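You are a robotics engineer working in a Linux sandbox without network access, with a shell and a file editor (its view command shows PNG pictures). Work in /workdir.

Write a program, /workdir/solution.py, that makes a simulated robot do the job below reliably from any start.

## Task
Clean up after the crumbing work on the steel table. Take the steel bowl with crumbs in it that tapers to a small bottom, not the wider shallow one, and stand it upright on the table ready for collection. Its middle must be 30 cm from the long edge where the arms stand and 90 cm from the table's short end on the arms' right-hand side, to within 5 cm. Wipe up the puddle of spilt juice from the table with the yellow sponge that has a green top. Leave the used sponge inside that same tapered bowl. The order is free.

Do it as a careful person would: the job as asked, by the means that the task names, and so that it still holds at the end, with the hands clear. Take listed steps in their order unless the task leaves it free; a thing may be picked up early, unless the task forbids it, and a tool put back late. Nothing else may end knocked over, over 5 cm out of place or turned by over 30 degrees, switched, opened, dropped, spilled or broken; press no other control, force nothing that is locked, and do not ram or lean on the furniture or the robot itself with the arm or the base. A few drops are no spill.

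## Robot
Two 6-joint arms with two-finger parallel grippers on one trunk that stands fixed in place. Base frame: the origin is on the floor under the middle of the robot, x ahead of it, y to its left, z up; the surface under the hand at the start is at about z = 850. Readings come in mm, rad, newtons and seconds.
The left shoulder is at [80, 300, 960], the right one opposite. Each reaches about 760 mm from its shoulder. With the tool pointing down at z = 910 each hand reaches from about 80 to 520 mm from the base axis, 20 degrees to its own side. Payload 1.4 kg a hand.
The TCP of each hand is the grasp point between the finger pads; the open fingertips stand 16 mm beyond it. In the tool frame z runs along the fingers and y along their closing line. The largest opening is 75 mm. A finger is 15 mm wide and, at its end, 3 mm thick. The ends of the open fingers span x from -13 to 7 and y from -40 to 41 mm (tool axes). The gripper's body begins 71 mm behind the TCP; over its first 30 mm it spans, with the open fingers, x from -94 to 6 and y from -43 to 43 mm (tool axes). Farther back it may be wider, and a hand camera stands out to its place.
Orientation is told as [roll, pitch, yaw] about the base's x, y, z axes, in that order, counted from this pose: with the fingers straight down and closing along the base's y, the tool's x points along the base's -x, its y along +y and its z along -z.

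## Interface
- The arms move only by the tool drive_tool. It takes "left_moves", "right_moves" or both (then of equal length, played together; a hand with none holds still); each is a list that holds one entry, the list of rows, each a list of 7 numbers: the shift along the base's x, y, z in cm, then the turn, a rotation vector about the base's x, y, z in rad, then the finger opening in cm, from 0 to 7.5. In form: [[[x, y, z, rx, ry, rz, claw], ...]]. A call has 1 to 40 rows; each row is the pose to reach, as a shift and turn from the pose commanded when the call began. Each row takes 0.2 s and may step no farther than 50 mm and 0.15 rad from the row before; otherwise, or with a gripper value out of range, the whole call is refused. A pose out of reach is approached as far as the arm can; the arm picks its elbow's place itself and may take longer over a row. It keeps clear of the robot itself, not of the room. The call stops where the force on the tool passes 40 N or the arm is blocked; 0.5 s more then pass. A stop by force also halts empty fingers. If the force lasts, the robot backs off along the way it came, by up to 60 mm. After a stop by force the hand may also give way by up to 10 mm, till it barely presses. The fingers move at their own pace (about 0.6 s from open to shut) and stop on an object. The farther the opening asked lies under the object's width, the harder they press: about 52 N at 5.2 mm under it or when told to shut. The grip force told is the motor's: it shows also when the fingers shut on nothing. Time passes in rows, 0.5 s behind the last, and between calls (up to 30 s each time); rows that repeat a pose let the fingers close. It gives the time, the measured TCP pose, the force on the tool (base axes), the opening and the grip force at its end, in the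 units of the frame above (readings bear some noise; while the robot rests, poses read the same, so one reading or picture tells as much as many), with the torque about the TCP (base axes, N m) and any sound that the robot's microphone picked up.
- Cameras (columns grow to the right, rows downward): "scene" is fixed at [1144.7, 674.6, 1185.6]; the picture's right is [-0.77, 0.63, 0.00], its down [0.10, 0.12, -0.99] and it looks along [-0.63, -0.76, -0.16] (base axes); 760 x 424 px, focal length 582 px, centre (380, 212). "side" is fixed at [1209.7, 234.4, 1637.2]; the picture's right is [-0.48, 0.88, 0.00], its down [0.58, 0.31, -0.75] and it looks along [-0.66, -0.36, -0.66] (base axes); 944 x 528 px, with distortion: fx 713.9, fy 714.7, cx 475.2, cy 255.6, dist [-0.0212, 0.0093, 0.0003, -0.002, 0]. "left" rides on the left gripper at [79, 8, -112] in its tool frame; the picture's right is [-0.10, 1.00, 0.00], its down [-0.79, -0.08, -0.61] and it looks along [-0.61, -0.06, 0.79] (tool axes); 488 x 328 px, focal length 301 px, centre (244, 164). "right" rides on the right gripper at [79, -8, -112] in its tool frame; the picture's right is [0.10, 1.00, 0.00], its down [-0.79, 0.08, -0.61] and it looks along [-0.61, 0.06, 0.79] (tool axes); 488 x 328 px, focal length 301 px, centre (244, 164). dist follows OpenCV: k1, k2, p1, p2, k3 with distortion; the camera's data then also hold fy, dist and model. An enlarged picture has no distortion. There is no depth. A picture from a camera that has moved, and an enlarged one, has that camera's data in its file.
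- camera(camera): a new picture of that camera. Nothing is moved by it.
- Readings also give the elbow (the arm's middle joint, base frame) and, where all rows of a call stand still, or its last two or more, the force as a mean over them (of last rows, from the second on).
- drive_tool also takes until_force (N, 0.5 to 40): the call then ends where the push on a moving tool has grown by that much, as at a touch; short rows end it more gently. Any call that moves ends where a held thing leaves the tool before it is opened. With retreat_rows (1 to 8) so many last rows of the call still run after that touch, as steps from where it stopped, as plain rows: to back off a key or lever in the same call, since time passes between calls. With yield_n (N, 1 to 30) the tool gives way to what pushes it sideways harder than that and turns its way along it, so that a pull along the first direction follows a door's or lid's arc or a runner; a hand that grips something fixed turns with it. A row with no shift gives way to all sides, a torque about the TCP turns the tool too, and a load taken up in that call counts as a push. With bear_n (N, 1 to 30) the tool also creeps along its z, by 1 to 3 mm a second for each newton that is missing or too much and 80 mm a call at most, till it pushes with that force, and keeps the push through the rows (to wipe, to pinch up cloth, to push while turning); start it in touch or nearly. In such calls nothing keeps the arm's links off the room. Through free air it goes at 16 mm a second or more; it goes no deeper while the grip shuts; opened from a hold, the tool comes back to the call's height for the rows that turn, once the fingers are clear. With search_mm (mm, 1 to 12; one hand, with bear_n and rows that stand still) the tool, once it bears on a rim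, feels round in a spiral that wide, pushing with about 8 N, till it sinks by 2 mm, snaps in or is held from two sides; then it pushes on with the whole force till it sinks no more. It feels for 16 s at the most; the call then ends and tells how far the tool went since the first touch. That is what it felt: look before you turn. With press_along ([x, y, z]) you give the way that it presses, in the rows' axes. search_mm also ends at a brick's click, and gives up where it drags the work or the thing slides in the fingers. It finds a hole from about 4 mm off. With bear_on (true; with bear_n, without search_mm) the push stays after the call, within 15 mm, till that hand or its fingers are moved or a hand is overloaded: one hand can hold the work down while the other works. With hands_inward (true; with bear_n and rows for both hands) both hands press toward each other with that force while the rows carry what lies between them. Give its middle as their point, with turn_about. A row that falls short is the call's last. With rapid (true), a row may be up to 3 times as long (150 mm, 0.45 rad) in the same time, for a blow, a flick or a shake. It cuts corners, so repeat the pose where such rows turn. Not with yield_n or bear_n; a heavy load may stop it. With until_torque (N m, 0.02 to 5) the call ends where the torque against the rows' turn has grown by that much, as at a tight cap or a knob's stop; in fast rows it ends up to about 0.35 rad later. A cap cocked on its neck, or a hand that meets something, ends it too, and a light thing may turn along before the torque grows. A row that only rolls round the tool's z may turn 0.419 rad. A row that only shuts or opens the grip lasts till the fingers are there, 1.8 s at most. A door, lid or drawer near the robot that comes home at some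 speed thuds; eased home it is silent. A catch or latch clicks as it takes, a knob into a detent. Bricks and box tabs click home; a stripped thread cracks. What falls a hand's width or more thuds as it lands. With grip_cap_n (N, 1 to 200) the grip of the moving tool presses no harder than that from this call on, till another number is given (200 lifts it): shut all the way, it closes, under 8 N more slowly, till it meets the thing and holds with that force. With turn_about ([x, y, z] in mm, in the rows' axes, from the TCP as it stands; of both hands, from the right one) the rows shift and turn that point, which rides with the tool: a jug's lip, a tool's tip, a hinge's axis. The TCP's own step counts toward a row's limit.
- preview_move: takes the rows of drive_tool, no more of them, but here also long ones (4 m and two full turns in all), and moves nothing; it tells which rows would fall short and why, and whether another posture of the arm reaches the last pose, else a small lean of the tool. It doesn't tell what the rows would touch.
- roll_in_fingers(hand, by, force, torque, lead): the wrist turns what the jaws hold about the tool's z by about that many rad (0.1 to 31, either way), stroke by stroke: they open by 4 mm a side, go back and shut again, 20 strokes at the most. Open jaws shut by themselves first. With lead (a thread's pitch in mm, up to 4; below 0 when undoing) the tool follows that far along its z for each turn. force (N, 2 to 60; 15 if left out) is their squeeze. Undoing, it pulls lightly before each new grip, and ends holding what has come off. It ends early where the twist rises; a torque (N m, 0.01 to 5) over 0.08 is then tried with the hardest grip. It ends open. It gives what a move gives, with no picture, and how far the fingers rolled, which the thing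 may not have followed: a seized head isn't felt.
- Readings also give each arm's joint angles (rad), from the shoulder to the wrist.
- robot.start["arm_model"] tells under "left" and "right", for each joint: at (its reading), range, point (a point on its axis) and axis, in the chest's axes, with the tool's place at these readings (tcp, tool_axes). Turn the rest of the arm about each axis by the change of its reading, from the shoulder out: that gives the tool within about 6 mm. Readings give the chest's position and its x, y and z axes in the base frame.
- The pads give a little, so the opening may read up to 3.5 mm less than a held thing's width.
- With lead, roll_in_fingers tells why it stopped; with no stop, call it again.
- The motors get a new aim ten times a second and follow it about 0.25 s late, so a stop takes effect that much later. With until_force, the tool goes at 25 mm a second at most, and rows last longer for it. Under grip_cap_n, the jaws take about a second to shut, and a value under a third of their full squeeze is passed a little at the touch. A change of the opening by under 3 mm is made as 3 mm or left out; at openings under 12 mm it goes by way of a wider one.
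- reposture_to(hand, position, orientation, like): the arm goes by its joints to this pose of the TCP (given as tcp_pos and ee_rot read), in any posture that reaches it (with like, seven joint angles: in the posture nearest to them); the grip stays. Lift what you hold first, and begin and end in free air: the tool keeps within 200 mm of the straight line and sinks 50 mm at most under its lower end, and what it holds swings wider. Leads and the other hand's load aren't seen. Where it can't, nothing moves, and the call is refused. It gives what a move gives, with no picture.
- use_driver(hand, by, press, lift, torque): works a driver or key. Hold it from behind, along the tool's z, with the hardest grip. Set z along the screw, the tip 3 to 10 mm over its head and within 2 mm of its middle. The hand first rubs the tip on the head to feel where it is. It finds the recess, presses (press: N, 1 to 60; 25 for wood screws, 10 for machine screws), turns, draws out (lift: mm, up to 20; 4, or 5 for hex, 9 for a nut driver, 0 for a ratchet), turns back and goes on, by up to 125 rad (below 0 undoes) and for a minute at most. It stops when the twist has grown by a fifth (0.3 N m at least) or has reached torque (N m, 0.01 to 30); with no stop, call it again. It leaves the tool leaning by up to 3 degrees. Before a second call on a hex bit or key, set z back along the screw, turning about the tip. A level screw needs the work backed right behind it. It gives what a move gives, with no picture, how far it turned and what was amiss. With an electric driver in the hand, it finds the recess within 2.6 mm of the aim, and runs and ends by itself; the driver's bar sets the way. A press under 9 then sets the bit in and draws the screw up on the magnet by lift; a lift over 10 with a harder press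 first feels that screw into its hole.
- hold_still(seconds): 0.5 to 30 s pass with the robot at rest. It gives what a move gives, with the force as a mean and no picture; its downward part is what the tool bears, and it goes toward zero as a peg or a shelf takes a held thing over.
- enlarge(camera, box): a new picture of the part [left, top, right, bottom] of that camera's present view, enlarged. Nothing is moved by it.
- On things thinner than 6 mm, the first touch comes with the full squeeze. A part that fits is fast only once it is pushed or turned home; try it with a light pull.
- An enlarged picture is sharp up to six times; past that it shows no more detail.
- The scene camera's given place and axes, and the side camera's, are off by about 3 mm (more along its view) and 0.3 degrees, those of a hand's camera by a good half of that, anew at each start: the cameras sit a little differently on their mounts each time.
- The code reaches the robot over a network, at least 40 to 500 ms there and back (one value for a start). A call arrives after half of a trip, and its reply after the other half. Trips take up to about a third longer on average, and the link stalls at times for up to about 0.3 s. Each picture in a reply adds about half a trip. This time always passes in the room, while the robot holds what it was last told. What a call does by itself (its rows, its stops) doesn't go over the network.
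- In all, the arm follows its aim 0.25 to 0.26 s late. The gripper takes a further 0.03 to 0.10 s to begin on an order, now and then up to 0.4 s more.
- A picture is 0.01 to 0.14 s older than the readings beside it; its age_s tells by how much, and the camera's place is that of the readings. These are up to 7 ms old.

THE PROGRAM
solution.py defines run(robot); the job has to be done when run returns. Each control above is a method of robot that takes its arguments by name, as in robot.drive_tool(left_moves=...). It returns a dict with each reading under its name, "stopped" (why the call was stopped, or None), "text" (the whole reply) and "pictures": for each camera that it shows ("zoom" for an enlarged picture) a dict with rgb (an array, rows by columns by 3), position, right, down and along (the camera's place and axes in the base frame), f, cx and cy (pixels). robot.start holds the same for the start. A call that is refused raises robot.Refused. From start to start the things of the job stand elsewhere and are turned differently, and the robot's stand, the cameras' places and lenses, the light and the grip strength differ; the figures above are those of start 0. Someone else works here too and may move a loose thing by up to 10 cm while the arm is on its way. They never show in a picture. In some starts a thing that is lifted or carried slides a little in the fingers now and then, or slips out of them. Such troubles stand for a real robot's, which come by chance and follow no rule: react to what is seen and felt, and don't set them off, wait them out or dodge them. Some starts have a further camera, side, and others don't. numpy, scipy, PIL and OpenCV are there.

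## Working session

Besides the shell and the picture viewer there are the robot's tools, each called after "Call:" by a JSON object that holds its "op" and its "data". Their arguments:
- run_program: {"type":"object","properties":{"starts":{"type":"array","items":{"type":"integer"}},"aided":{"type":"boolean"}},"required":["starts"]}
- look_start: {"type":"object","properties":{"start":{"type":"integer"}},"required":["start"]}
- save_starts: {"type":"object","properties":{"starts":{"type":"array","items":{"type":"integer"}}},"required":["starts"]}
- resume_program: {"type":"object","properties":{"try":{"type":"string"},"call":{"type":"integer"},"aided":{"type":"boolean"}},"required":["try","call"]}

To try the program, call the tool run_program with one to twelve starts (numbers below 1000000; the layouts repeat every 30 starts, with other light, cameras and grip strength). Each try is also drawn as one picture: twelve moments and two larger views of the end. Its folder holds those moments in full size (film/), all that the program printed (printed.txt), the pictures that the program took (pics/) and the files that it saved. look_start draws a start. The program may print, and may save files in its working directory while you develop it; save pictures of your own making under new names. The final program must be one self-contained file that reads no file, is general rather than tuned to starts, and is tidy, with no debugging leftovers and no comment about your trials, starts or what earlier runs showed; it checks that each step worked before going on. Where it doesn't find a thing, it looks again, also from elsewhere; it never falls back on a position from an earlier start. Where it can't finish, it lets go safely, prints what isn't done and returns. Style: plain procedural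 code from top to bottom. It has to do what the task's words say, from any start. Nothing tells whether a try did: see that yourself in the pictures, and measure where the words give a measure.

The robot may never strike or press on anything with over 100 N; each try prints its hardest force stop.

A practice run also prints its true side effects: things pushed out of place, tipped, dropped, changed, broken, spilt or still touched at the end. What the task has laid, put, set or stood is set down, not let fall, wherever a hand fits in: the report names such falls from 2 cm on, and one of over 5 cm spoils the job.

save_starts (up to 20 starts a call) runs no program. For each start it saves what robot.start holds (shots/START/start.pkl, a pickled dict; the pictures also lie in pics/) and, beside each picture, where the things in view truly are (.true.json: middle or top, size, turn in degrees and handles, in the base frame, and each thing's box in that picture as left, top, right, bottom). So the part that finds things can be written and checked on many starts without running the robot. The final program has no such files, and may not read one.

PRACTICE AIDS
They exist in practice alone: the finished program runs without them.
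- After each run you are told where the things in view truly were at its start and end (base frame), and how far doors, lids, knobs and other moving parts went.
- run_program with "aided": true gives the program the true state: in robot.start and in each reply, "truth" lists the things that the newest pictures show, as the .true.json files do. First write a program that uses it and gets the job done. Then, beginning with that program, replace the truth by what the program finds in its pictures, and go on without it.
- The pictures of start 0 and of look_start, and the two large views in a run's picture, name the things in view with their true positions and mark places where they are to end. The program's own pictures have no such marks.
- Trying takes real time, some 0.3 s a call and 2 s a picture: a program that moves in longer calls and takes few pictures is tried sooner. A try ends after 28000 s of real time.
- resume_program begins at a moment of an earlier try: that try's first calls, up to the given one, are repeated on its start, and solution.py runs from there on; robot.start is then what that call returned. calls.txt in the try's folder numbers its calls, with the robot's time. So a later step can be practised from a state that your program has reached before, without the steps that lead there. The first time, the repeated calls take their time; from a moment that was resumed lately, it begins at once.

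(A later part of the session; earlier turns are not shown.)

```bash
cd /workdir && ls && wc -l src/* && cat dev/build.sh && cat dev/spy.py && cat src/a_motion.py
```

```text
dev
pics
runs
shots
solution.py
src
start0
view
  155 src/a_motion.py
  160 src/b_vision.py
   46 src/c_table.py
  124 src/d_sponge.py
  210 src/e_look.py
  345 src/f_work.py
 1040 total
#!/bin/bash
cd /workdir; (cat src/[a-z]_*.py dev/spy.py; echo "HIDE=${1:-True}"; [ -n "$2" ] && cat $2) > solution.py; python -c "import solution"


# ---- development wrapper ----
import pickle as _pk, time as _tm, sys as _sy
LOG=[]; TRUTH={}
np.set_printoptions(precision=1,suppress=True,linewidth=200)
def where():
    f=_sy._getframe(2); n=[]
    while f:
        if f.f_code.co_name not in ('g','w','run','job','<module>','look','look_closely','<listcomp>','send','_run') and f.f_globals is globals(): n.append(f.f_code.co_name)
        f=f.f_back
    return '<'.join(n[:3])
class Spy:
    def __init__(s,r,hide=False):
        s._r=r; s.Refused=r.Refused; s.start=dict(r.start); s.last=dict(r.start); s.n=0
        if hide and 'pictures' in r.start: s.start['pictures']={k:v for k,v in r.start['pictures'].items() if k!='side'}
        if r.start.get('pictures'): LOG.append(('start',dict(r.start)))
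        s._t(r.start)
    def _t(s,r):
        for t in r.get('truth') or []: TRUTH[t['name'].split()[0]]=t
    def __getattr__(s,n):
        f=getattr(s._r,n)
        def g(**k):
            r=f(**k); s.last.update(r); s._t(r); s.n+=1
            if r.get('pictures'): LOG.append((where(),dict(s.last,truth=list(TRUTH.values()),call=(n,k),n=s.n)))
            extra=[l for l in r['text'].split('\n') if not l.startswith(('left_','right_','chest','time','taken')) and 'joints allow' not in l and 'f, cx' not in l]
            if r['stopped'] or extra: print('   !',s.n,n,where(),r['stopped'],str(extra)[:200])
            return r
        return g
def savelog():
    for t,s in LOG:
        for p in s['pictures'].values():
            for k in [k for k in p if k not in ('rgb','position','right','down','along','f','cx','cy','fy','dist','age_s')]: del p[k]
    _pk.dump(LOG,open('log.pkl','wb'))
def T(n): return np.array(TRUTH[n]['centre']) if n in TRUTH else np.zeros(3)
def brief(x):
    if isinstance(x,dict): return '{'+' '.join(f'{k}={brief(np.r_[v[2],np.degrees(v[3:5])] if k=="error" else np.degrees(v) if k in("yaw","lean") else v)}' for k,v in x.items() if k not in('grip','width','height'))+'}'
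    if isinstance(x,np.ndarray): return str(x[:2] if x.shape==(3,) and x[2]==850 else x) if x.ndim<2 else f'{len(x)}pts@{x.mean(0)[:2]}'
    if isinstance(x,(float,np.floating)): return f'{x:.2f}'
    if isinstance(x,(tuple,list)): return '('+','.join(brief(v) for v in x)+')'
    return str(x)
def trace(name,extra=lambda *a:''):
    f=globals()[name]
    def w(*a,**k):
        r=f(*a,**k); print(f'{SPY[0].n} t{SPY[0].last.get("time",0):.0f}',name,*[x for x in a if isinstance(x,str)],brief(r),extra(*a)); return r
    globals()[name]=w
SPY=[]
def tb(*a): return f"true {T('tapered')[:2]} tilt {TRUTH.get('tapered',{}).get('tilt')}" if TRUTH else ''
def ts(*a): return f"true {T('sponge')}" if TRUTH else ''
def kb(*n): return ' '.join(f'{k}={brief(known.get(k))}' for k in n)
def traces():
    trace('measure_table',lambda *a: kb('edge','goal')+(f" true {T('large')[:2]-(311,170)+(300,900)}" if TRUTH else ''))
    for n in ('locate_bowl','face_bowl'): trace(n,lambda *a: kb('bowl','stowed')+' '+tb())
    for n in ('locate_sponge','take_sponge'): trace(n,lambda *a: kb('sponge')+' '+ts())
    trace('locate_shallow_bowl',lambda *a: kb('shallow')+(f" true {T('large')[:2]}" if TRUTH else ''))
    for n in ('locate_puddle','inspect_table'): trace(n,lambda *a: kb('juice') if len(known['juice']) else 'dry')
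    for n in ('choose_spot','wipe','hand_over','set_sponge_at'): trace(n)
    trace('bear_along',lambda r,h,p: f"miss {arms[h]['position']-p[-1][0]} sag {np.degrees(arms[h]['sag'])} w{arms[h]['width']}")
_run=run
def run(robot):
    import io,contextlib
    robot=Spy(robot,HIDE); SPY.append(robot); traces(); t0=_tm.process_time(); out=io.StringIO()
    try:
        with contextlib.redirect_stdout(out): _run(robot)
    finally:
        savelog(); open('trace.txt','w').write(out.getvalue())
        print(out.getvalue().split('\n')[-2],f'cpu {_tm.process_time()-t0:.0f}s stops',out.getvalue().count('   !'))
import cv2
import numpy as np
from scipy import ndimage, optimize
from scipy.spatial.transform import Rotation

GOAL_FROM_EDGE, GOAL_FROM_END = 300.0, 900.0
TABLE_Z = 850.0
UP = np.array([0.0, 0.0, 1.0])
TOOL_DOWN = np.diag([-1.0, 1.0, -1.0])
ARM_BASE = {"left": np.array([60.0, 300.0]), "right": np.array([60.0, -300.0])}
SHOULDER_OUT, SHOULDER_Z = 20.0, 960.0
UPPER_ARM, FOREARM, WRIST_LINK, ELBOW_BEND = 264.0, 252.2, 73.7, 0.2402
WRIST_TO_TCP = np.array([44.5, 0.0, 166.5])
JOINT_LOW = np.array([-2.4, -1.0, 0.55, -1.48, -1.4, -2.0])
JOINT_HIGH = np.array([2.4, 1.9, 2.75, 1.5, 1.4, 2.0])
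JOINT_LAG = np.array([0.0035, 0.0105, 0.007, 0.0075, 0.0065, 0.006])
OPEN = 75.0

arms = {}


def turn(vector):
    return Rotation.from_rotvec(vector).as_matrix()


def turn_between(start, end):
    return Rotation.from_matrix(end @ start.T).as_rotvec()


def heading(yaw):
    return np.array([np.cos(yaw), np.sin(yaw), 0.0])


def bearing(hand, point):
    x, y = point[:2] - ARM_BASE[hand]
    return np.arctan2(y, x)


def tool_axes(yaw, lean, roll=0.0, side=0.0):
    """Axes of a tool whose fingers lean from straight down towards the heading yaw."""
    return Rotation.from_euler("ZYX", [yaw, -lean, side]).as_matrix() @ TOOL_DOWN @ turn([0, 0, roll])


def joints_of(hand, position, axes):
    """The six joint angles for a tool pose; an arm that is too short comes out stretched."""
    wrist = position - axes @ WRIST_TO_TCP
    yaw = bearing(hand, wrist)
    fingers = turn([0, 0, -yaw]) @ axes[:, 2]
    side, lean = np.arcsin(np.clip(fingers[1], -1, 1)), np.arctan2(fingers[0], -fingers[2])
    rest = tool_axes(yaw, lean, 0, side).T @ axes
    out = np.linalg.norm(wrist[:2] - ARM_BASE[hand]) - SHOULDER_OUT - WRIST_LINK * np.sin(lean)
    up = wrist[2] - SHOULDER_Z + WRIST_LINK * np.cos(lean)
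    fold = np.arccos(np.clip((out**2 + up**2 - UPPER_ARM**2 - FOREARM**2) / (2 * UPPER_ARM * FOREARM), -1, 1))
    shoulder = np.arctan2(out, up) - np.arctan2(FOREARM * np.sin(fold), UPPER_ARM + FOREARM * np.cos(fold))
    elbow = fold + ELBOW_BEND
    return np.array([yaw, shoulder, elbow, np.pi - shoulder - elbow - lean, side, np.arctan2(rest[1, 0], rest[0, 0])])


def pose_of(hand, joints):
    yaw, shoulder, elbow, pitch, side, roll = joints
    fore, lean = shoulder + elbow - ELBOW_BEND, np.pi - shoulder - elbow - pitch
    out = SHOULDER_OUT + UPPER_ARM * np.sin(shoulder) + FOREARM * np.sin(fore) + WRIST_LINK * np.sin(lean)
    up = SHOULDER_Z + UPPER_ARM * np.cos(shoulder) + FOREARM * np.cos(fore) - WRIST_LINK * np.cos(lean)
    axes = tool_axes(yaw, lean, roll, side)
    return np.append(ARM_BASE[hand], up) + out * heading(yaw) + axes @ WRIST_TO_TCP, axes


def reaches(hand, position, axes):
    joints = joints_of(hand, position, axes)
    return bool(np.all(joints > JOINT_LOW) and np.all(joints < JOINT_HIGH))


def note(reply):
    """Keep the readings of a reply."""
    for hand, arm in arms.items():
        if hand + "_tcp_pos" in reply:
            arm["position"] = np.array(reply[hand + "_tcp_pos"], float)
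            arm["axes"] = Rotation.from_euler("xyz", reply[hand + "_ee_rot"]).as_matrix() @ TOOL_DOWN
            arm["width"] = reply[hand + "_width"]
            arm["squeeze"] = reply[hand + "_gripper_force"]
            arm["angles"] = list(reply[hand + "_joint angles"])
    return reply


def send(robot, hand, aims, **options):
    """Command the poses one row each; False if the robot ended the move early."""
    arm = arms[hand]
    poses = [arm["aim"]]
    for position, axes in aims:
        last_position, last_axes = poses[-1]
        swing = turn_between(last_axes, axes)
        steps = int(max(np.linalg.norm(position - last_position) / 48, np.linalg.norm(swing) / 0.145)) + 1
        poses += [(last_position + (position - last_position) * k / steps, turn(swing * k / steps) @ last_axes)
                  for k in range(1, steps + 1)]
    for first in range(1, len(poses), 40):
        origin, origin_axes = poses[first - 1]
        part = poses[first:first + 40]
        rows = [[*((p - origin) / 10).tolist(), *turn_between(origin_axes, a).tolist(), arm["claw"] / 10] for p, a in part]
        reply = note(robot.drive_tool(**{hand + "_moves": [rows]}, **options))
        arm["aim"] = part[-1]
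        if reply["stopped"] or "out of reach" in reply["text"]:
            arm.update({"aim": (arm["position"], arm["axes"]), "aim known": False, "sag": 0.0})
            return False
    return True


def move(robot, hand, *poses, pace=35.0, sag=0.0):
    """Take the tool through the poses on straight lines; False if the robot ended the move early.

    Each joint is aimed ahead by its friction lag, and by the sag that a load gives it.
    """
    arm = arms[hand]
    start = arm["position"]
    path = [joints_of(hand, start, arm["axes"])]
    for position, axes in poses:
        begin, end = path[-1], joints_of(hand, position, axes)
        steps = int(max(np.linalg.norm(position - start) / pace, np.abs(end - begin).max() / 0.11)) + 2
        for k in range(1, steps + 1):
            share = k / steps - 0.6 * np.sin(2 * np.pi * k / steps) / (2 * np.pi)
            joints = begin + share * (end - begin)
            on_line = (start + share * (position - start), pose_of(hand, joints)[1])
            path.append(joints_of(hand, *on_line) if reaches(hand, *on_line) else joints)
        start = position
    push, aims = np.zeros(6), []
    for k in range(1, len(path)):
        push = np.clip(push + (path[k] - path[k - 1]) / 0.003, -1, 1)
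        ahead = push * JOINT_LAG + arm["sag"] + (sag - arm["sag"]) * k / (len(path) - 1)
        aims.append(pose_of(hand, path[k] + ahead))
    arm["sag"] = sag
    return send(robot, hand, aims)


def set_claw(robot, hand, opening, **options):
    arms[hand]["claw"] = opening
    return send(robot, hand, [arms[hand]["aim"]] * 3, **options)


def find_aim(robot, hand):
    """Make the commanded pose known again by naming it outright; the hand is in free air."""
    arm = arms[hand]
    position, axes = pose_of(hand, np.clip(joints_of(hand, arm["position"], arm["axes"]), JOINT_LOW, JOINT_HIGH))
    try:
        note(robot.reposture_to(hand=hand, position=position.tolist(), like=arm["angles"],
                                orientation=Rotation.from_matrix(axes @ TOOL_DOWN).as_euler("xyz").tolist()))
        arm["aim"], arm["aim known"] = (position, axes), True
    except robot.Refused:
        pass


def wake(robot):
    for hand in ARM_BASE:
        arms[hand] = {"claw": OPEN, "aim known": False, "sag": 0.0}
    note(robot.start if "left_tcp_pos" in robot.start else robot.hold_still(seconds=0.5))
    for arm in arms.values():
        arm["aim"] = (arm["position"], arm["axes"])
```

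```bash
cd /workdir && cat src/b_vision.py src/c_table.py src/d_sponge.py
```

```text
# Cameras. A view's error is six numbers: how far its pivot truly lies from where it is read, and
# how far it is truly turned about that pivot. A hand camera's pivot is the TCP.

HAND_SLACK = np.array([5.0, 5.0, 5.0, 0.05, 0.05, 0.05])
FIXED_SLACK = np.array([3.0, 3.0, 3.0, 0.005, 0.005, 0.005])
chance = np.random.default_rng(0)


def make_view(picture, hand=None):
    view = dict(picture, error=np.zeros(6), hand=hand, free=np.ones(picture["rgb"].shape[:2], bool),
                slack=HAND_SLACK if hand else FIXED_SLACK, blur=4.0 if hand else max(2.0, picture["f"] / 500),
                pivot=arms[hand]["position"] if hand else np.array(picture["position"]))
    if hand:
        view["axes"] = arms[hand]["axes"]
        gap = arms[hand]["width"] / 2
        finger = np.array([(x, gap + y, z) for x, y, z in [
            (-14, -2, 18), (9, -2, 18), (-14, 5, 18), (9, 5, 18), (9, -2, -60), (9, 27, -45), (9, 29, -72),
            (-94, -2, -55), (-94, 14, -55), (-45, -2, -18)]])
        body = np.array([(x, y, z) for x in (-94, 8) for y in (-70, 70) for z in (-58, -85)])
        for part in (finger, finger * [1, -1, 1], body):
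            view["free"] &= ~silhouette(view, view["pivot"] + part @ view["axes"].T, 3)
    return view


def project(view, points, error=None):
    """Array coordinates (column, row) of points; with a stack of errors, points is a stack of sets."""
    error = view["error"] if error is None else error
    if np.any(error):
        points = view["pivot"] + (points - view["pivot"] - error[..., None, :3]) @ turn(error[..., 3:])
    seen = (points - view["position"]) @ np.array([view["right"], view["down"], view["along"]]).T
    depth = np.maximum(seen[..., 2], 1e-3)
    x, y = np.clip(seen[..., 0] / depth, -9, 9), np.clip(seen[..., 1] / depth, -9, 9)
    if "dist" in view:
        k1, k2, p1, p2, k3 = view["dist"]
        r = x * x + y * y
        bend = 1 + r * (k1 + r * (k2 + r * k3))
        x, y = x * bend + 2 * p1 * x * y + p2 * (r + 2 * x * x), y * bend + p1 * (r + 2 * y * y) + 2 * p2 * x * y
    pixels = np.stack([view["cx"] - 0.5 + view["f"] * x, view["cy"] - 0.5 + view.get("fy", view["f"]) * y], -1)
    return np.clip(pixels, -8000, 8000)


def eye(view):
    return view["pivot"] + view["error"][:3] + turn(view["error"][3:]) @ (view["position"] - view["pivot"])


def unproject(view, pixels, height):
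    """Where the rays through these pixels meet the level plane at that height."""
    lens = np.array([[view["f"], 0, view["cx"] - 0.5], [0, view.get("fy", view["f"]), view["cy"] - 0.5], [0, 0, 1]])
    flat = cv2.undistortPoints(np.array(pixels, float).reshape(-1, 1, 2), lens, np.array(view.get("dist", np.zeros(5))))[:, 0]
    rays = (flat[:, :1] * view["right"] + flat[:, 1:] * view["down"] + view["along"]) @ turn(view["error"][3:]).T
    return eye(view) + rays * (height - eye(view)[2]) / np.minimum(rays[:, 2:], -1e-3)


def sample(image, pixels):
    """Bilinear values of an image at pixels, zero outside it."""
    flat = pixels.reshape(-1, 2).astype(np.float32)
    padded = np.zeros((-(-len(flat) // 1000) * 1000, 2), np.float32)
    padded[:len(flat)] = flat
    values = cv2.remap(image.astype(np.float32, copy=False), padded.reshape(-1, 1000, 2), None, cv2.INTER_LINEAR)
    return values.reshape(len(padded), -1)[:len(flat)].reshape(pixels.shape[:-1] + image.shape[2:])


def silhouette(view, points, grow=0):
    mask = np.zeros(view["rgb"].shape[:2], np.uint8)
    cv2.fillConvexPoly(mask, cv2.convexHull(np.round(project(view, points)).astype(np.int32)), 1)
    return cv2.dilate(mask, np.ones((2 * grow + 1, 2 * grow + 1), np.uint8)) > 0


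def edge_field(view, blur):
    """Edge strength (0 to 1) times the doubled angle of the edge, so that its polarity drops out."""
    fields = view.setdefault("edges", {})
    if not fields:
        shade = cv2.GaussianBlur(np.log(view["rgb"].astype(np.float32) + 12), (0, 0), 0.8)
        gy, gx = np.gradient(shade, axis=(0, 1))
        doubled = np.dstack([(gx * gx - gy * gy).mean(2), (2 * gx * gy).mean(2)])
        size = np.sqrt(np.linalg.norm(doubled, axis=2)) + 1e-6
        floor = 0.012 + 2 * np.percentile(size, 30)
        strength = (size / np.hypot(cv2.dilate(size, np.ones((3, 3), np.uint8)), floor)) ** 3 * view["free"]
        fields[0] = doubled * (strength / size**2)[..., None].astype(np.float32)
    if blur not in fields:
        fields[blur] = cv2.GaussianBlur(fields[0], (0, 0), blur) * np.sqrt(1 + blur**2)
    return fields[blur]


def edge_support(view, outline, blur):
    """How well each point of outlines (pixels, on the last but one axis) lies along an edge."""
    along = np.gradient(outline, axis=-2)
    x, y = along[..., 0], along[..., 1]
    field = sample(edge_field(view, blur), outline)
    return (field[..., 0] * (y * y - x * x) - field[..., 1] * 2 * x * y) / (x * x + y * y + 1e-9)


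def climb(score, start, spread, rounds=8, count=300):
    """Maximise a score of many parameter sets at once by drawing them ever closer round the best."""
    best, middle, scatter = start, start, spread if np.ndim(spread) == 2 else np.diag(np.square(spread))
    for _ in range(rounds):
        tries = np.vstack([best, chance.multivariate_normal(middle, scatter, count, check_valid="ignore")])
        top = tries[np.argsort(-score(tries))[:count // 8]]
        scatter = 0.25 * scatter + 0.75 * (top - middle).T @ (top - middle) / len(top)
        best, middle = top[0], top.mean(0)
    return best, scatter


# The bowls

RIM_RADIUS, RIM_HEIGHT, MOUTH_RADIUS, FOOT_RADIUS = 104.0, 60.5, 92.0, 57.0
TAPERED = [(RIM_RADIUS, RIM_HEIGHT), (MOUTH_RADIUS, RIM_HEIGHT)]
SHALLOW = [(115.3, 50.5), (107.0, 50.5)]


def circles(shape, count=64):
    angles = np.arange(count) * 2 * np.pi / count
    return np.array([np.stack([r * np.cos(angles), r * np.sin(angles), np.full(count, TABLE_Z + h)], 1) for r, h in shape])


def guess_error(guess):
    """A guess is x and y of a thing, then the view's error in height and attitude."""
    zero = np.zeros(guess.shape[:-1] + (1,))
    return np.concatenate([zero, zero, guess[..., 2:5], zero], -1)


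def rim_pixels(view, guesses, shape, count):
    points = circles(shape, count).reshape(-1, 3) + guesses[:, None, :3] * [1, 1, 0]
    return project(view, points, guess_error(guesses)).reshape(len(guesses), len(shape), count, 2)


def rim_score(view, guesses, shape, blur, count):
    support = edge_support(view, rim_pixels(view, guesses, shape, count), blur).mean((1, 2))
    return support - 0.006 * np.square(guesses[:, 2:] / view["slack"][2:5]).sum(1)


def rim_guesses(view, low, high, shape, apart, number):
    """The most likely guesses for a bowl with its middle between the corners low and high."""
    count = int(np.clip(np.prod(np.subtract(high, low)) / (3 if view["hand"] else 12), 4000, 60000))
    guesses = np.hstack([chance.uniform(low, high, (count, 2)), chance.normal(0, view["slack"][2:5], (count, 3))])
    scores = np.concatenate([rim_score(view, part, shape, view["blur"], 24) for part in np.array_split(guesses, count // 4000)])
    best = []
    for _ in range(number):
        best.append(guesses[np.argmax(scores)])
        scores[np.linalg.norm(guesses[:, :2] - best[-1][:2], axis=1) < apart] = -9
    return best


def fit_rim(view, near, within, shape=TAPERED):
    """The best match for a bowl's flange near a place."""
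    found = []
    for guess in rim_guesses(view, near[:2] - within, near[:2] + within, shape, 12, 10):
        scatter = np.r_[8, 8, view["slack"][2:5] * 0.5]
        for blur in (view["blur"], view["blur"] / 2, 0):
            guess, scatter = climb(lambda tries: rim_score(view, tries, shape, blur, 48), guess, scatter, 6, 200)
            scatter = scatter * 3
        found.append(guess)
    guess = found[np.argmax(rim_score(view, np.array(found), shape, 0, 160))]
    guess, _ = climb(lambda tries: rim_score(view, tries, shape, 0, 160), guess, np.r_[1, 1, view["slack"][2:5] * 0.15])
    pixels = rim_pixels(view, guess[None], shape, 160)[0]
    visible = sample(view["free"], pixels) > 0.5
    return {"middle": np.append(guess[:2], TABLE_Z), "error": guess_error(guess),
            "match": edge_support(view, pixels, 0)[visible].sum() / max(visible.sum(), 0.55 * visible.size)}


# The table

def find_edge(view, axis, inside, outside, stretch):
    """The first long straight edge of the table top on the way from inside to outside along a base axis.

    It is sought over a stretch of the other axis. Gives the view, the axis and the pixels of its ends, or None.
    """
    run = np.linspace(*stretch, 120)
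    places = np.arange(inside, outside, -1.5)
    slopes = np.linspace(-0.14, 0.14, 71) if view["hand"] else np.linspace(-0.04, 0.04, 33)
    lines = np.full((len(places), len(slopes), len(run), 3), TABLE_Z)
    lines[..., axis] = places[:, None, None] + slopes[:, None] * (run - run.mean())
    lines[..., 1 - axis] = run
    pixels = project(view, lines)
    length = np.linalg.norm(np.gradient(pixels, axis=2), axis=3) * (sample(view["free"], pixels) > 0.9)
    evidence = edge_support(view, pixels, 0) * length
    support = evidence.sum(2) / np.maximum(length.sum(2), 130)
    strong = np.flatnonzero(support.max(1) > (0.33 if view["hand"] else 0.25))
    if len(strong) == 0:
        return None
    near = support[strong[0]:strong[0] + 8]
    place, slope = np.unravel_index(np.argmax(near), near.shape)
    share = np.cumsum(np.maximum(evidence[strong[0] + place, slope], 0))
    return view, axis, pixels[strong[0] + place, slope, np.searchsorted(share, share[-1] * np.array([0.1, 0.9]))]


def fit_corner(edges):
    """The table's near right corner and its yaw, fitted along with the errors of the views that show its edges."""
    views = list({id(view): view for view, _, _ in edges}.values())

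    def misfit(guess):
        corner, gaps = np.append(guess[:2], TABLE_Z), [guess[2:3] / 0.02, guess[3:]]
        for view, error in zip(views, guess[3:].reshape(-1, 6)):
            view["error"] = error * view["slack"]
        for view, axis, pixels in edges:
            normal = np.cross(corner - eye(view), heading(guess[2] + (1 - axis) * np.pi / 2))
            rays = unproject(view, pixels, TABLE_Z) - eye(view)
            gaps.append(view["f"] * (rays @ normal) / np.linalg.norm(rays, axis=1) / np.linalg.norm(normal))
        return np.concatenate(gaps)

    rough = [np.median([unproject(view, pixels, TABLE_Z)[:, axis].mean() for view, axis, pixels in edges if axis == k])
             for k in (0, 1)]
    fit = optimize.least_squares(misfit, np.r_[rough, np.zeros(1 + 6 * len(views))], loss="soft_l1", f_scale=2.0, x_scale="jac")
    return np.append(fit.x[:2], TABLE_Z), fit.x[2]


# The sponge and the juice

SPONGE_SIZE = np.array([93.7, 64.0, 31.5])
SPONGE_PAD, SPONGE_ROUNDING = 8.0, 9.0
SPONGE_RESTS = (0.0, np.pi / 2, np.pi)
JUICE_GRID = 2.0


def tints(view):
    """How much redder than green, and greener than blue, each pixel is than the bare steel."""
    if "tints" not in view:
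        shade = np.log(cv2.GaussianBlur(view["rgb"].astype(np.float32), (0, 0), 1.0) + 12)
        tint = shade[..., :2] - shade[..., 1:]
        lit = view["free"] & (shade.mean(2) > np.percentile(shade.mean(2), 40))
        grey = lit & (tint[..., 1] < np.percentile(tint[lit][:, 1], 20) + 0.12)
        view["tints"] = np.moveaxis(tint - np.median(tint[grey], 0), 2, 0)
    return view["tints"]


def sponge_colours(view):
    """For green and for yellow: 1 where a pixel has that colour, -1 where not, 0 where the hand is in the way."""
    red, warm = tints(view)
    green = np.clip((-red - 0.11) / 0.05, -1, 1)
    yellow = np.clip(np.minimum(warm - 0.42, 1.5 * (warm - 1.6 * red - 0.1)) / 0.1, -1, 1)
    return green * view["free"], np.minimum(yellow, -green) * view["free"]


def sponge_parts(rest):
    """Corner points of the green pad and of the yellow body of a sponge that lies rolled by rest about its length."""
    angles = (np.arange(4)[:, None] + [0.02, 0.35, 0.65, 0.98]).ravel() * np.pi / 2
    arc = np.stack([np.cos(angles), np.sin(angles)], 1)
    outline = np.sign(arc) * (SPONGE_SIZE[:2] / 2 - SPONGE_ROUNDING) + SPONGE_ROUNDING * arc
    top = SPONGE_SIZE[2] / 2
    parts = np.array([[(x, y, z) for x, y in outline for z in levels]
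                      for levels in ((top - SPONGE_PAD, top), (-top, top - SPONGE_PAD))]) @ turn([rest, 0, 0]).T
    return parts + [0, 0, TABLE_Z - parts[..., 2].min()]


def sponge_scores(view, colours, origin, guesses, rest):
    """Pixels that agree less pixels that don't, for guesses of x, y, the view's error (as for a bowl) and yaw."""
    parts = sponge_parts(rest)
    spin = turn(guesses[:, 5:] * UP)
    points = parts.reshape(-1, 3) @ spin.transpose(0, 2, 1) + guesses[:, None, :3] * [1, 1, 0]
    pixels = np.round((project(view, points, guess_error(guesses)) - origin) * 8).astype(np.int32)
    pad_in_front = np.sum((eye(view) - points[:, 0]) * (spin @ turn([rest, 0, 0])[:, 2]), 1) > 0
    scores = []
    for outlines, in_front in zip(pixels.reshape(len(guesses), 2, -1, 2), pad_in_front):
        masks = np.zeros((2, *colours[0].shape), np.uint8)
        for part in (1, 0) if in_front else (0, 1):
            hull = cv2.convexHull(outlines[part])
            cv2.fillConvexPoly(masks[part], hull, 1, shift=3)
            cv2.fillConvexPoly(masks[1 - part], hull, 0, shift=3)
        scores.append(sum(cv2.mean(colour, mask)[0] * cv2.countNonZero(mask) for colour, mask in zip(colours, masks)))
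    return np.array(scores)


def find_sponge(view, low, high, rests=SPONGE_RESTS):
    """The sponge as it lies on the table with its middle between the corners low and high, or None."""
    green, yellow = sponge_colours(view)
    coloured = cv2.morphologyEx(((green > 0) | (yellow > 0.9)).astype(np.uint8), cv2.MORPH_OPEN, np.ones((3, 3), np.uint8))
    count, labels, boxes, middles = cv2.connectedComponentsWithStats(cv2.dilate(coloured, np.ones((3, 3), np.uint8)))
    spots = unproject(view, middles, TABLE_Z + 22)
    areas = boxes[:, 4] * np.sum(np.square(spots - eye(view)), 1) / view["f"] ** 2
    greens = areas * ndimage.mean(green > 0, labels, np.arange(count))
    greens[np.any(spots[:, :2] < low, 1) | np.any(spots[:, :2] > high, 1) | (areas < 700) | (areas > 60000)] = 0
    blob = 1 + np.argmax(np.append(greens[1:], 0))
    if blob == count or greens[blob] < 100:
        return None
    left, top, width, height, _ = boxes[blob]
    pad = int(25 * view["f"] / np.linalg.norm(spots[blob] - eye(view)))
    origin = np.maximum([left - pad, top - pad], 0)
    window = np.s_[origin[1]:top + height + pad, origin[0]:left + width + pad]
    colours = [np.ascontiguousarray(green[window]), 0.5 * yellow[window]]
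    full = sum(np.maximum(colour, 0)[labels[window] == blob].sum() for colour in colours)
    slack, doubt, fits = view["slack"][2:5], 0.002 if view["hand"] else 0.03, []

    def score(guesses, rest):
        return sponge_scores(view, colours, origin, guesses, rest) / full - doubt * np.square(guesses[:, 2:5] / slack).sum(1)

    for rest in rests:
        guesses = chance.normal(np.r_[spots[blob, :2], 0, 0, 0, 0], np.r_[10, 10, slack / 2, 9], (500, 6))
        guess, _ = climb(lambda tries: score(tries, rest), guesses[np.argmax(score(guesses, rest))], np.r_[6, 6, slack, 0.2], 6, 120)
        fits.append((score(guess[None], rest)[0], rest, guess))
    _, rest, guess = max(fits, key=lambda fit: fit[0])
    guess, _ = climb(lambda tries: score(tries, rest), guess, np.r_[3, 3, slack / 2, 0.05], 16, 160)
    match = score(guess[None], rest)[0]
    if match < 0.45:
        return None
    _, width, height = np.abs(turn([rest, 0, 0]) @ SPONGE_SIZE)
    return {"middle": np.append(guess[:2], TABLE_Z), "yaw": guess[5], "rest": rest, "width": width, "height": height,
            "error": guess_error(guess), "match": match}


def sponge_in_bowl(view, bowl):
    """Whether the sponge shows within the bowl's rim without standing out over it."""
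    view["error"] = bowl["error"]
    green, yellow = sponge_colours(view)
    coloured = ndimage.binary_opening((green > 0.5) | (yellow > 0.9), iterations=2)
    rim = silhouette(view, circles(TAPERED)[0] + bowl["middle"] * [1, 1, 0])
    labels, _ = ndimage.label(coloured)
    sponge = np.isin(labels, labels[rim & coloured & (green > 0.5)])
    return (sponge & rim).sum() > max(0.015 * rim.sum(), 3 * (sponge & ~rim).sum())


def bowl_body(middle, shape=TAPERED):
    radius, height = shape[0]
    return circles([(radius + 10, height + 5), (radius - 25, -5)], 24).reshape(-1, 3) + middle * [1, 1, 0]


def find_juice(view, low, high, bowls):
    """A grid of table points between the corners low and high, which of them show juice and which can be seen at all."""
    red, warm = tints(view)
    green, yellow = sponge_colours(view)
    bare = view["free"] & ~ndimage.binary_dilation((green > 0.9) | (yellow > 0.9), iterations=3)
    for body in bowls:
        if np.all((body - eye(view)) @ view["along"] > 0):
            bare &= ~silhouette(view, body, 3)
    wet = bare & (red > 0.08) & (warm > 0.4 * red) & (warm < 1.8 * red) & (view["rgb"].max(2) > 50)
    wet = ndimage.binary_opening(wet, np.ones((2, 2)))
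    grid = np.stack(np.meshgrid(*(np.arange(a, b, JUICE_GRID) for a, b in zip(low, high)), [TABLE_Z]), -1)[:, :, 0]
    pixels = project(view, grid)
    return grid, sample(wet, pixels) > 0.5, sample(bare, pixels) > 0.5
```

```bash
cd /workdir && cat src/e_look.py
```

```text
# Finding things

REACH_LOW, REACH_HIGH = np.array([200.0, -750.0]), np.array([900.0, 750.0])
TRAVEL_Z = 985.0
fixed_views = {}
known = {}


def apart(one, other):
    return np.linalg.norm((one - other)[..., :2], axis=-1)


def look(robot, camera):
    picture = robot.camera(camera=camera)["pictures"][camera]
    return make_view(picture, camera if camera in arms else None)


def look_closely(robot, camera, point, radius):
    """An enlarged picture of a fixed camera round a point, or None if the point is out of its view."""
    view = fixed_views[camera]
    size, middle = np.array(view["rgb"].shape[1::-1]), project(view, point)
    if np.any(middle < 0) or np.any(middle > size):
        return None
    half = np.minimum(size / size[0] * radius * view["f"] / np.linalg.norm(point - eye(view)), size / 2)
    middle = np.clip(middle, half, size - half)
    box = np.r_[middle - half, middle + half].round().astype(int).tolist()
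    return make_view(robot.enlarge(camera=camera, box=box)["pictures"]["zoom"])


def raised(hand, position, axes, height):
    """The pose lifted to that height, and drawn in as far as the arm needs for it."""
    position = np.append(position[:2], max(position[2], height))
    for _ in range(30):
        if joints_of(hand, position, axes)[2] > JOINT_LOW[2]:
            break
        position = position - 5 * heading(bearing(hand, position))
    return position, axes


def travel(robot, hand, position, axes, height=TRAVEL_Z):
    """Go to a pose by way of the free air over the things on the table."""
    arm = arms[hand]
    way = []
    if arm["position"][2] < height - 15:
        way.append(raised(hand, arm["position"], arm["axes"], height))
    if not arm["aim known"]:
        if way:
            move(robot, hand, way.pop())
        find_aim(robot, hand)
    if position[2] < height - 15:
        way.append(raised(hand, position, axes, height))
    return move(robot, hand, *way, (position, axes), pace=45)


def park(robot, hand):
    position = np.array([280.0, 1.4 * ARM_BASE[hand][1], 995.0])
    if apart(arms[hand]["position"], position) > 20:
        travel(robot, hand, position, TOOL_DOWN)


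def use(robot, hand):
    """Get the other hand out of this one's way."""
    park(robot, "left" if hand == "right" else "right")


def look_over(robot, hand, point):
    """A hand's view of a point, taken from above and with the point just off the fingertips."""
    use(robot, hand)
    yaw = bearing(hand, point)
    for lean in np.radians(np.arange(20, 52, 2)):
        axes = tool_axes(yaw, lean)
        lens = axes @ [79, 0, -112]
        position = point - lens - (1000 + lens[2] - point[2]) * np.tan(lean + 0.45) * heading(yaw)
        position[2] = 1000
        if reaches(hand, position, axes):
            travel(robot, hand, position, axes)
            break
    return look(robot, hand)


def nearer_hand(point):
    return min(ARM_BASE, key=lambda hand: np.linalg.norm(point[:2] - ARM_BASE[hand]))


def search_views(robot, likely=()):
    """Ever more views of the table: from the fixed cameras, then from the hands, beginning at the likely points."""
    for camera in fixed_views:
        fixed_views[camera] = look(robot, camera)
        yield camera, fixed_views[camera]
    sweep = [np.array([x, y, TABLE_Z]) for y in (-150, -400, 150, 400) for x in (420, 620)]
    for point in [*likely, *sweep]:
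        hand = nearer_hand(point)
        yield hand, look_over(robot, hand, point)


def measure_table(robot):
    """Find the table's near edge and its right end, and from them the goal for the bowl."""
    edges = [find_edge(look(robot, camera), 0, 480, 170, (-600, 550)) for camera in fixed_views]
    for hand, base in ARM_BASE.items():
        edges.append(find_edge(look(robot, hand), 0, 480, 170, 1.4 * base[1] + np.array([-200, 200])))
    edges = [edge for edge in edges if edge]
    if not edges:
        return
    places = [unproject(view, pixels, TABLE_Z)[:, 0].mean() for view, _, pixels in edges]
    near = known["edge"] = min(places, key=lambda place: np.abs(np.subtract(places, place)).sum())
    edges = [edge for edge, place in zip(edges, places) if abs(place - near) < 50]
    for y, yaw in ((-745, 0.0), (-620, 0.0), (-745, -0.5)):
        travel(robot, "right", *raised("right", np.array([near - 100, y, 970]), tool_axes(yaw, 0.49), 970))
        view = look(robot, "right")
        end = find_edge(view, 1, y + 190, y - 300, (near + 10, near + 420))
        if end:
            right = unproject(view, end[2], TABLE_Z)[0, 1]
            front = find_edge(view, 0, near + 70, near - 70, (right + 20, right + 280))
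            corner, yaw = fit_corner(edges + [end] + ([front] if front else []))
            known["goal"] = corner + turn([0, 0, yaw]) @ [GOAL_FROM_EDGE, GOAL_FROM_END, 0]
            return


def tapered_bowl(view, near, within):
    """The middle of the tapered bowl near a place; None if there is none, or if the shallow bowl fits better."""
    if view:
        bowl = fit_rim(view, near, within)
        if bowl["match"] > (0.38 if view["hand"] else 0.27):
            if bowl["match"] > fit_rim(view, bowl["middle"], 60 if view["hand"] else 110, SHALLOW)["match"]:
                return bowl["middle"]
    return None


def watch_bowl(robot):
    """The middle of the tapered bowl as a fixed camera sees it near its last known place, or None."""
    for camera in fixed_views:
        middle = tapered_bowl(look_closely(robot, camera, known["bowl"] + 40 * UP, 240), known["bowl"], 125)
        if middle is not None:
            return middle
    return None


def locate_bowl(robot):
    """Search the table for the tapered bowl; False if it is nowhere to be seen."""
    for camera, view in search_views(robot, [known["bowl"]] if "bowl" in known else []):
        if camera in arms:
            sights = [(view, unproject(view, [view["cx"], view["cy"] - 40], TABLE_Z + RIM_HEIGHT)[0], 150)]
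        else:
            fits = [fit_rim(view, guess, 50) for guess in rim_guesses(view, REACH_LOW, REACH_HIGH, TAPERED, 130, 4)]
            spots = [fit["middle"] for fit in sorted(fits, key=lambda fit: -fit["match"])[:3]]
            sights = ((look_closely(robot, camera, spot + 40 * UP, 170), spot, 50) for spot in spots)
        for sight in sights:
            middle = tapered_bowl(*sight)
            if middle is not None:
                known["bowl"] = middle
                return True
    return False


def locate_shallow_bowl():
    """Note the shallow bowl, to keep off it, if the fixed cameras' last pictures show it."""
    fits = []
    for view in fixed_views.values():
        view = dict(view, edges={}, free=~silhouette(view, bowl_body(known["bowl"]), 3))
        fits += [fit_rim(view, guess, 50, SHALLOW) for guess in rim_guesses(view, REACH_LOW, REACH_HIGH, SHALLOW, 100, 4)]
    best = max(fits, key=lambda fit: fit["match"])
    if best["match"] > 0.24:
        known["shallow"] = best["middle"]


def bowl_bodies():
    return [bowl_body(known[name], shape) for name, shape in (("bowl", TAPERED), ("shallow", SHALLOW)) if name in known]


def locate_sponge(robot):
    """Search the table for the sponge; False if it is nowhere to be seen."""
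    for camera, view in search_views(robot, [known["sponge"]["middle"]] if "sponge" in known else []):
        sponge = find_sponge(view, (known["edge"] - 40, REACH_LOW[1]), REACH_HIGH)
        if sponge and camera in fixed_views:
            view = look_closely(robot, camera, sponge["middle"] + 15 * UP, 170)
            sponge = view and find_sponge(view, sponge["middle"][:2] - 80, sponge["middle"][:2] + 80)
        if sponge:
            known["sponge"] = sponge
            return True
    return False


def largest_puddle(view):
    grid, wet, _ = find_juice(view, (known["edge"] + 35, -600), (800, 600), bowl_bodies())
    labels, count = ndimage.label(ndimage.binary_dilation(wet, iterations=3))
    points = grid[wet & (labels == np.argmax(np.bincount(labels[wet], minlength=1)))]
    return points if len(points) * JUICE_GRID**2 > 250 else None


def locate_puddle(robot):
    """Search for the puddle, also on the side of the bowl that the fixed cameras can't see, and note its points."""
    hand = nearer_hand(known["bowl"])
    for _, view in search_views(robot, [known["bowl"] - 130 * heading(bearing(hand, known["bowl"]))]):
        glimpse = largest_puddle(view)
        if glimpse is not None:
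            points = largest_puddle(look_over(robot, nearer_hand(glimpse.mean(0)), glimpse.mean(0)))
            if points is not None:
                known["puddle"] = known["juice"] = points
                return


def inspect_table(robot, hand):
    """Look at where the puddle was, and note what is still wet or out of sight."""
    puddle = known["puddle"]
    view = look_over(robot, hand, puddle.mean(0))
    low, high = np.maximum(puddle.min(0)[:2] - 50, (known["edge"] + 35, -999)), puddle.max(0)[:2] + 50
    grid, wet, _ = find_juice(view, low, high, bowl_bodies())
    known["juice"] = grid[wet] if wet.sum() * JUICE_GRID**2 > 40 else grid[:0, 0]
```

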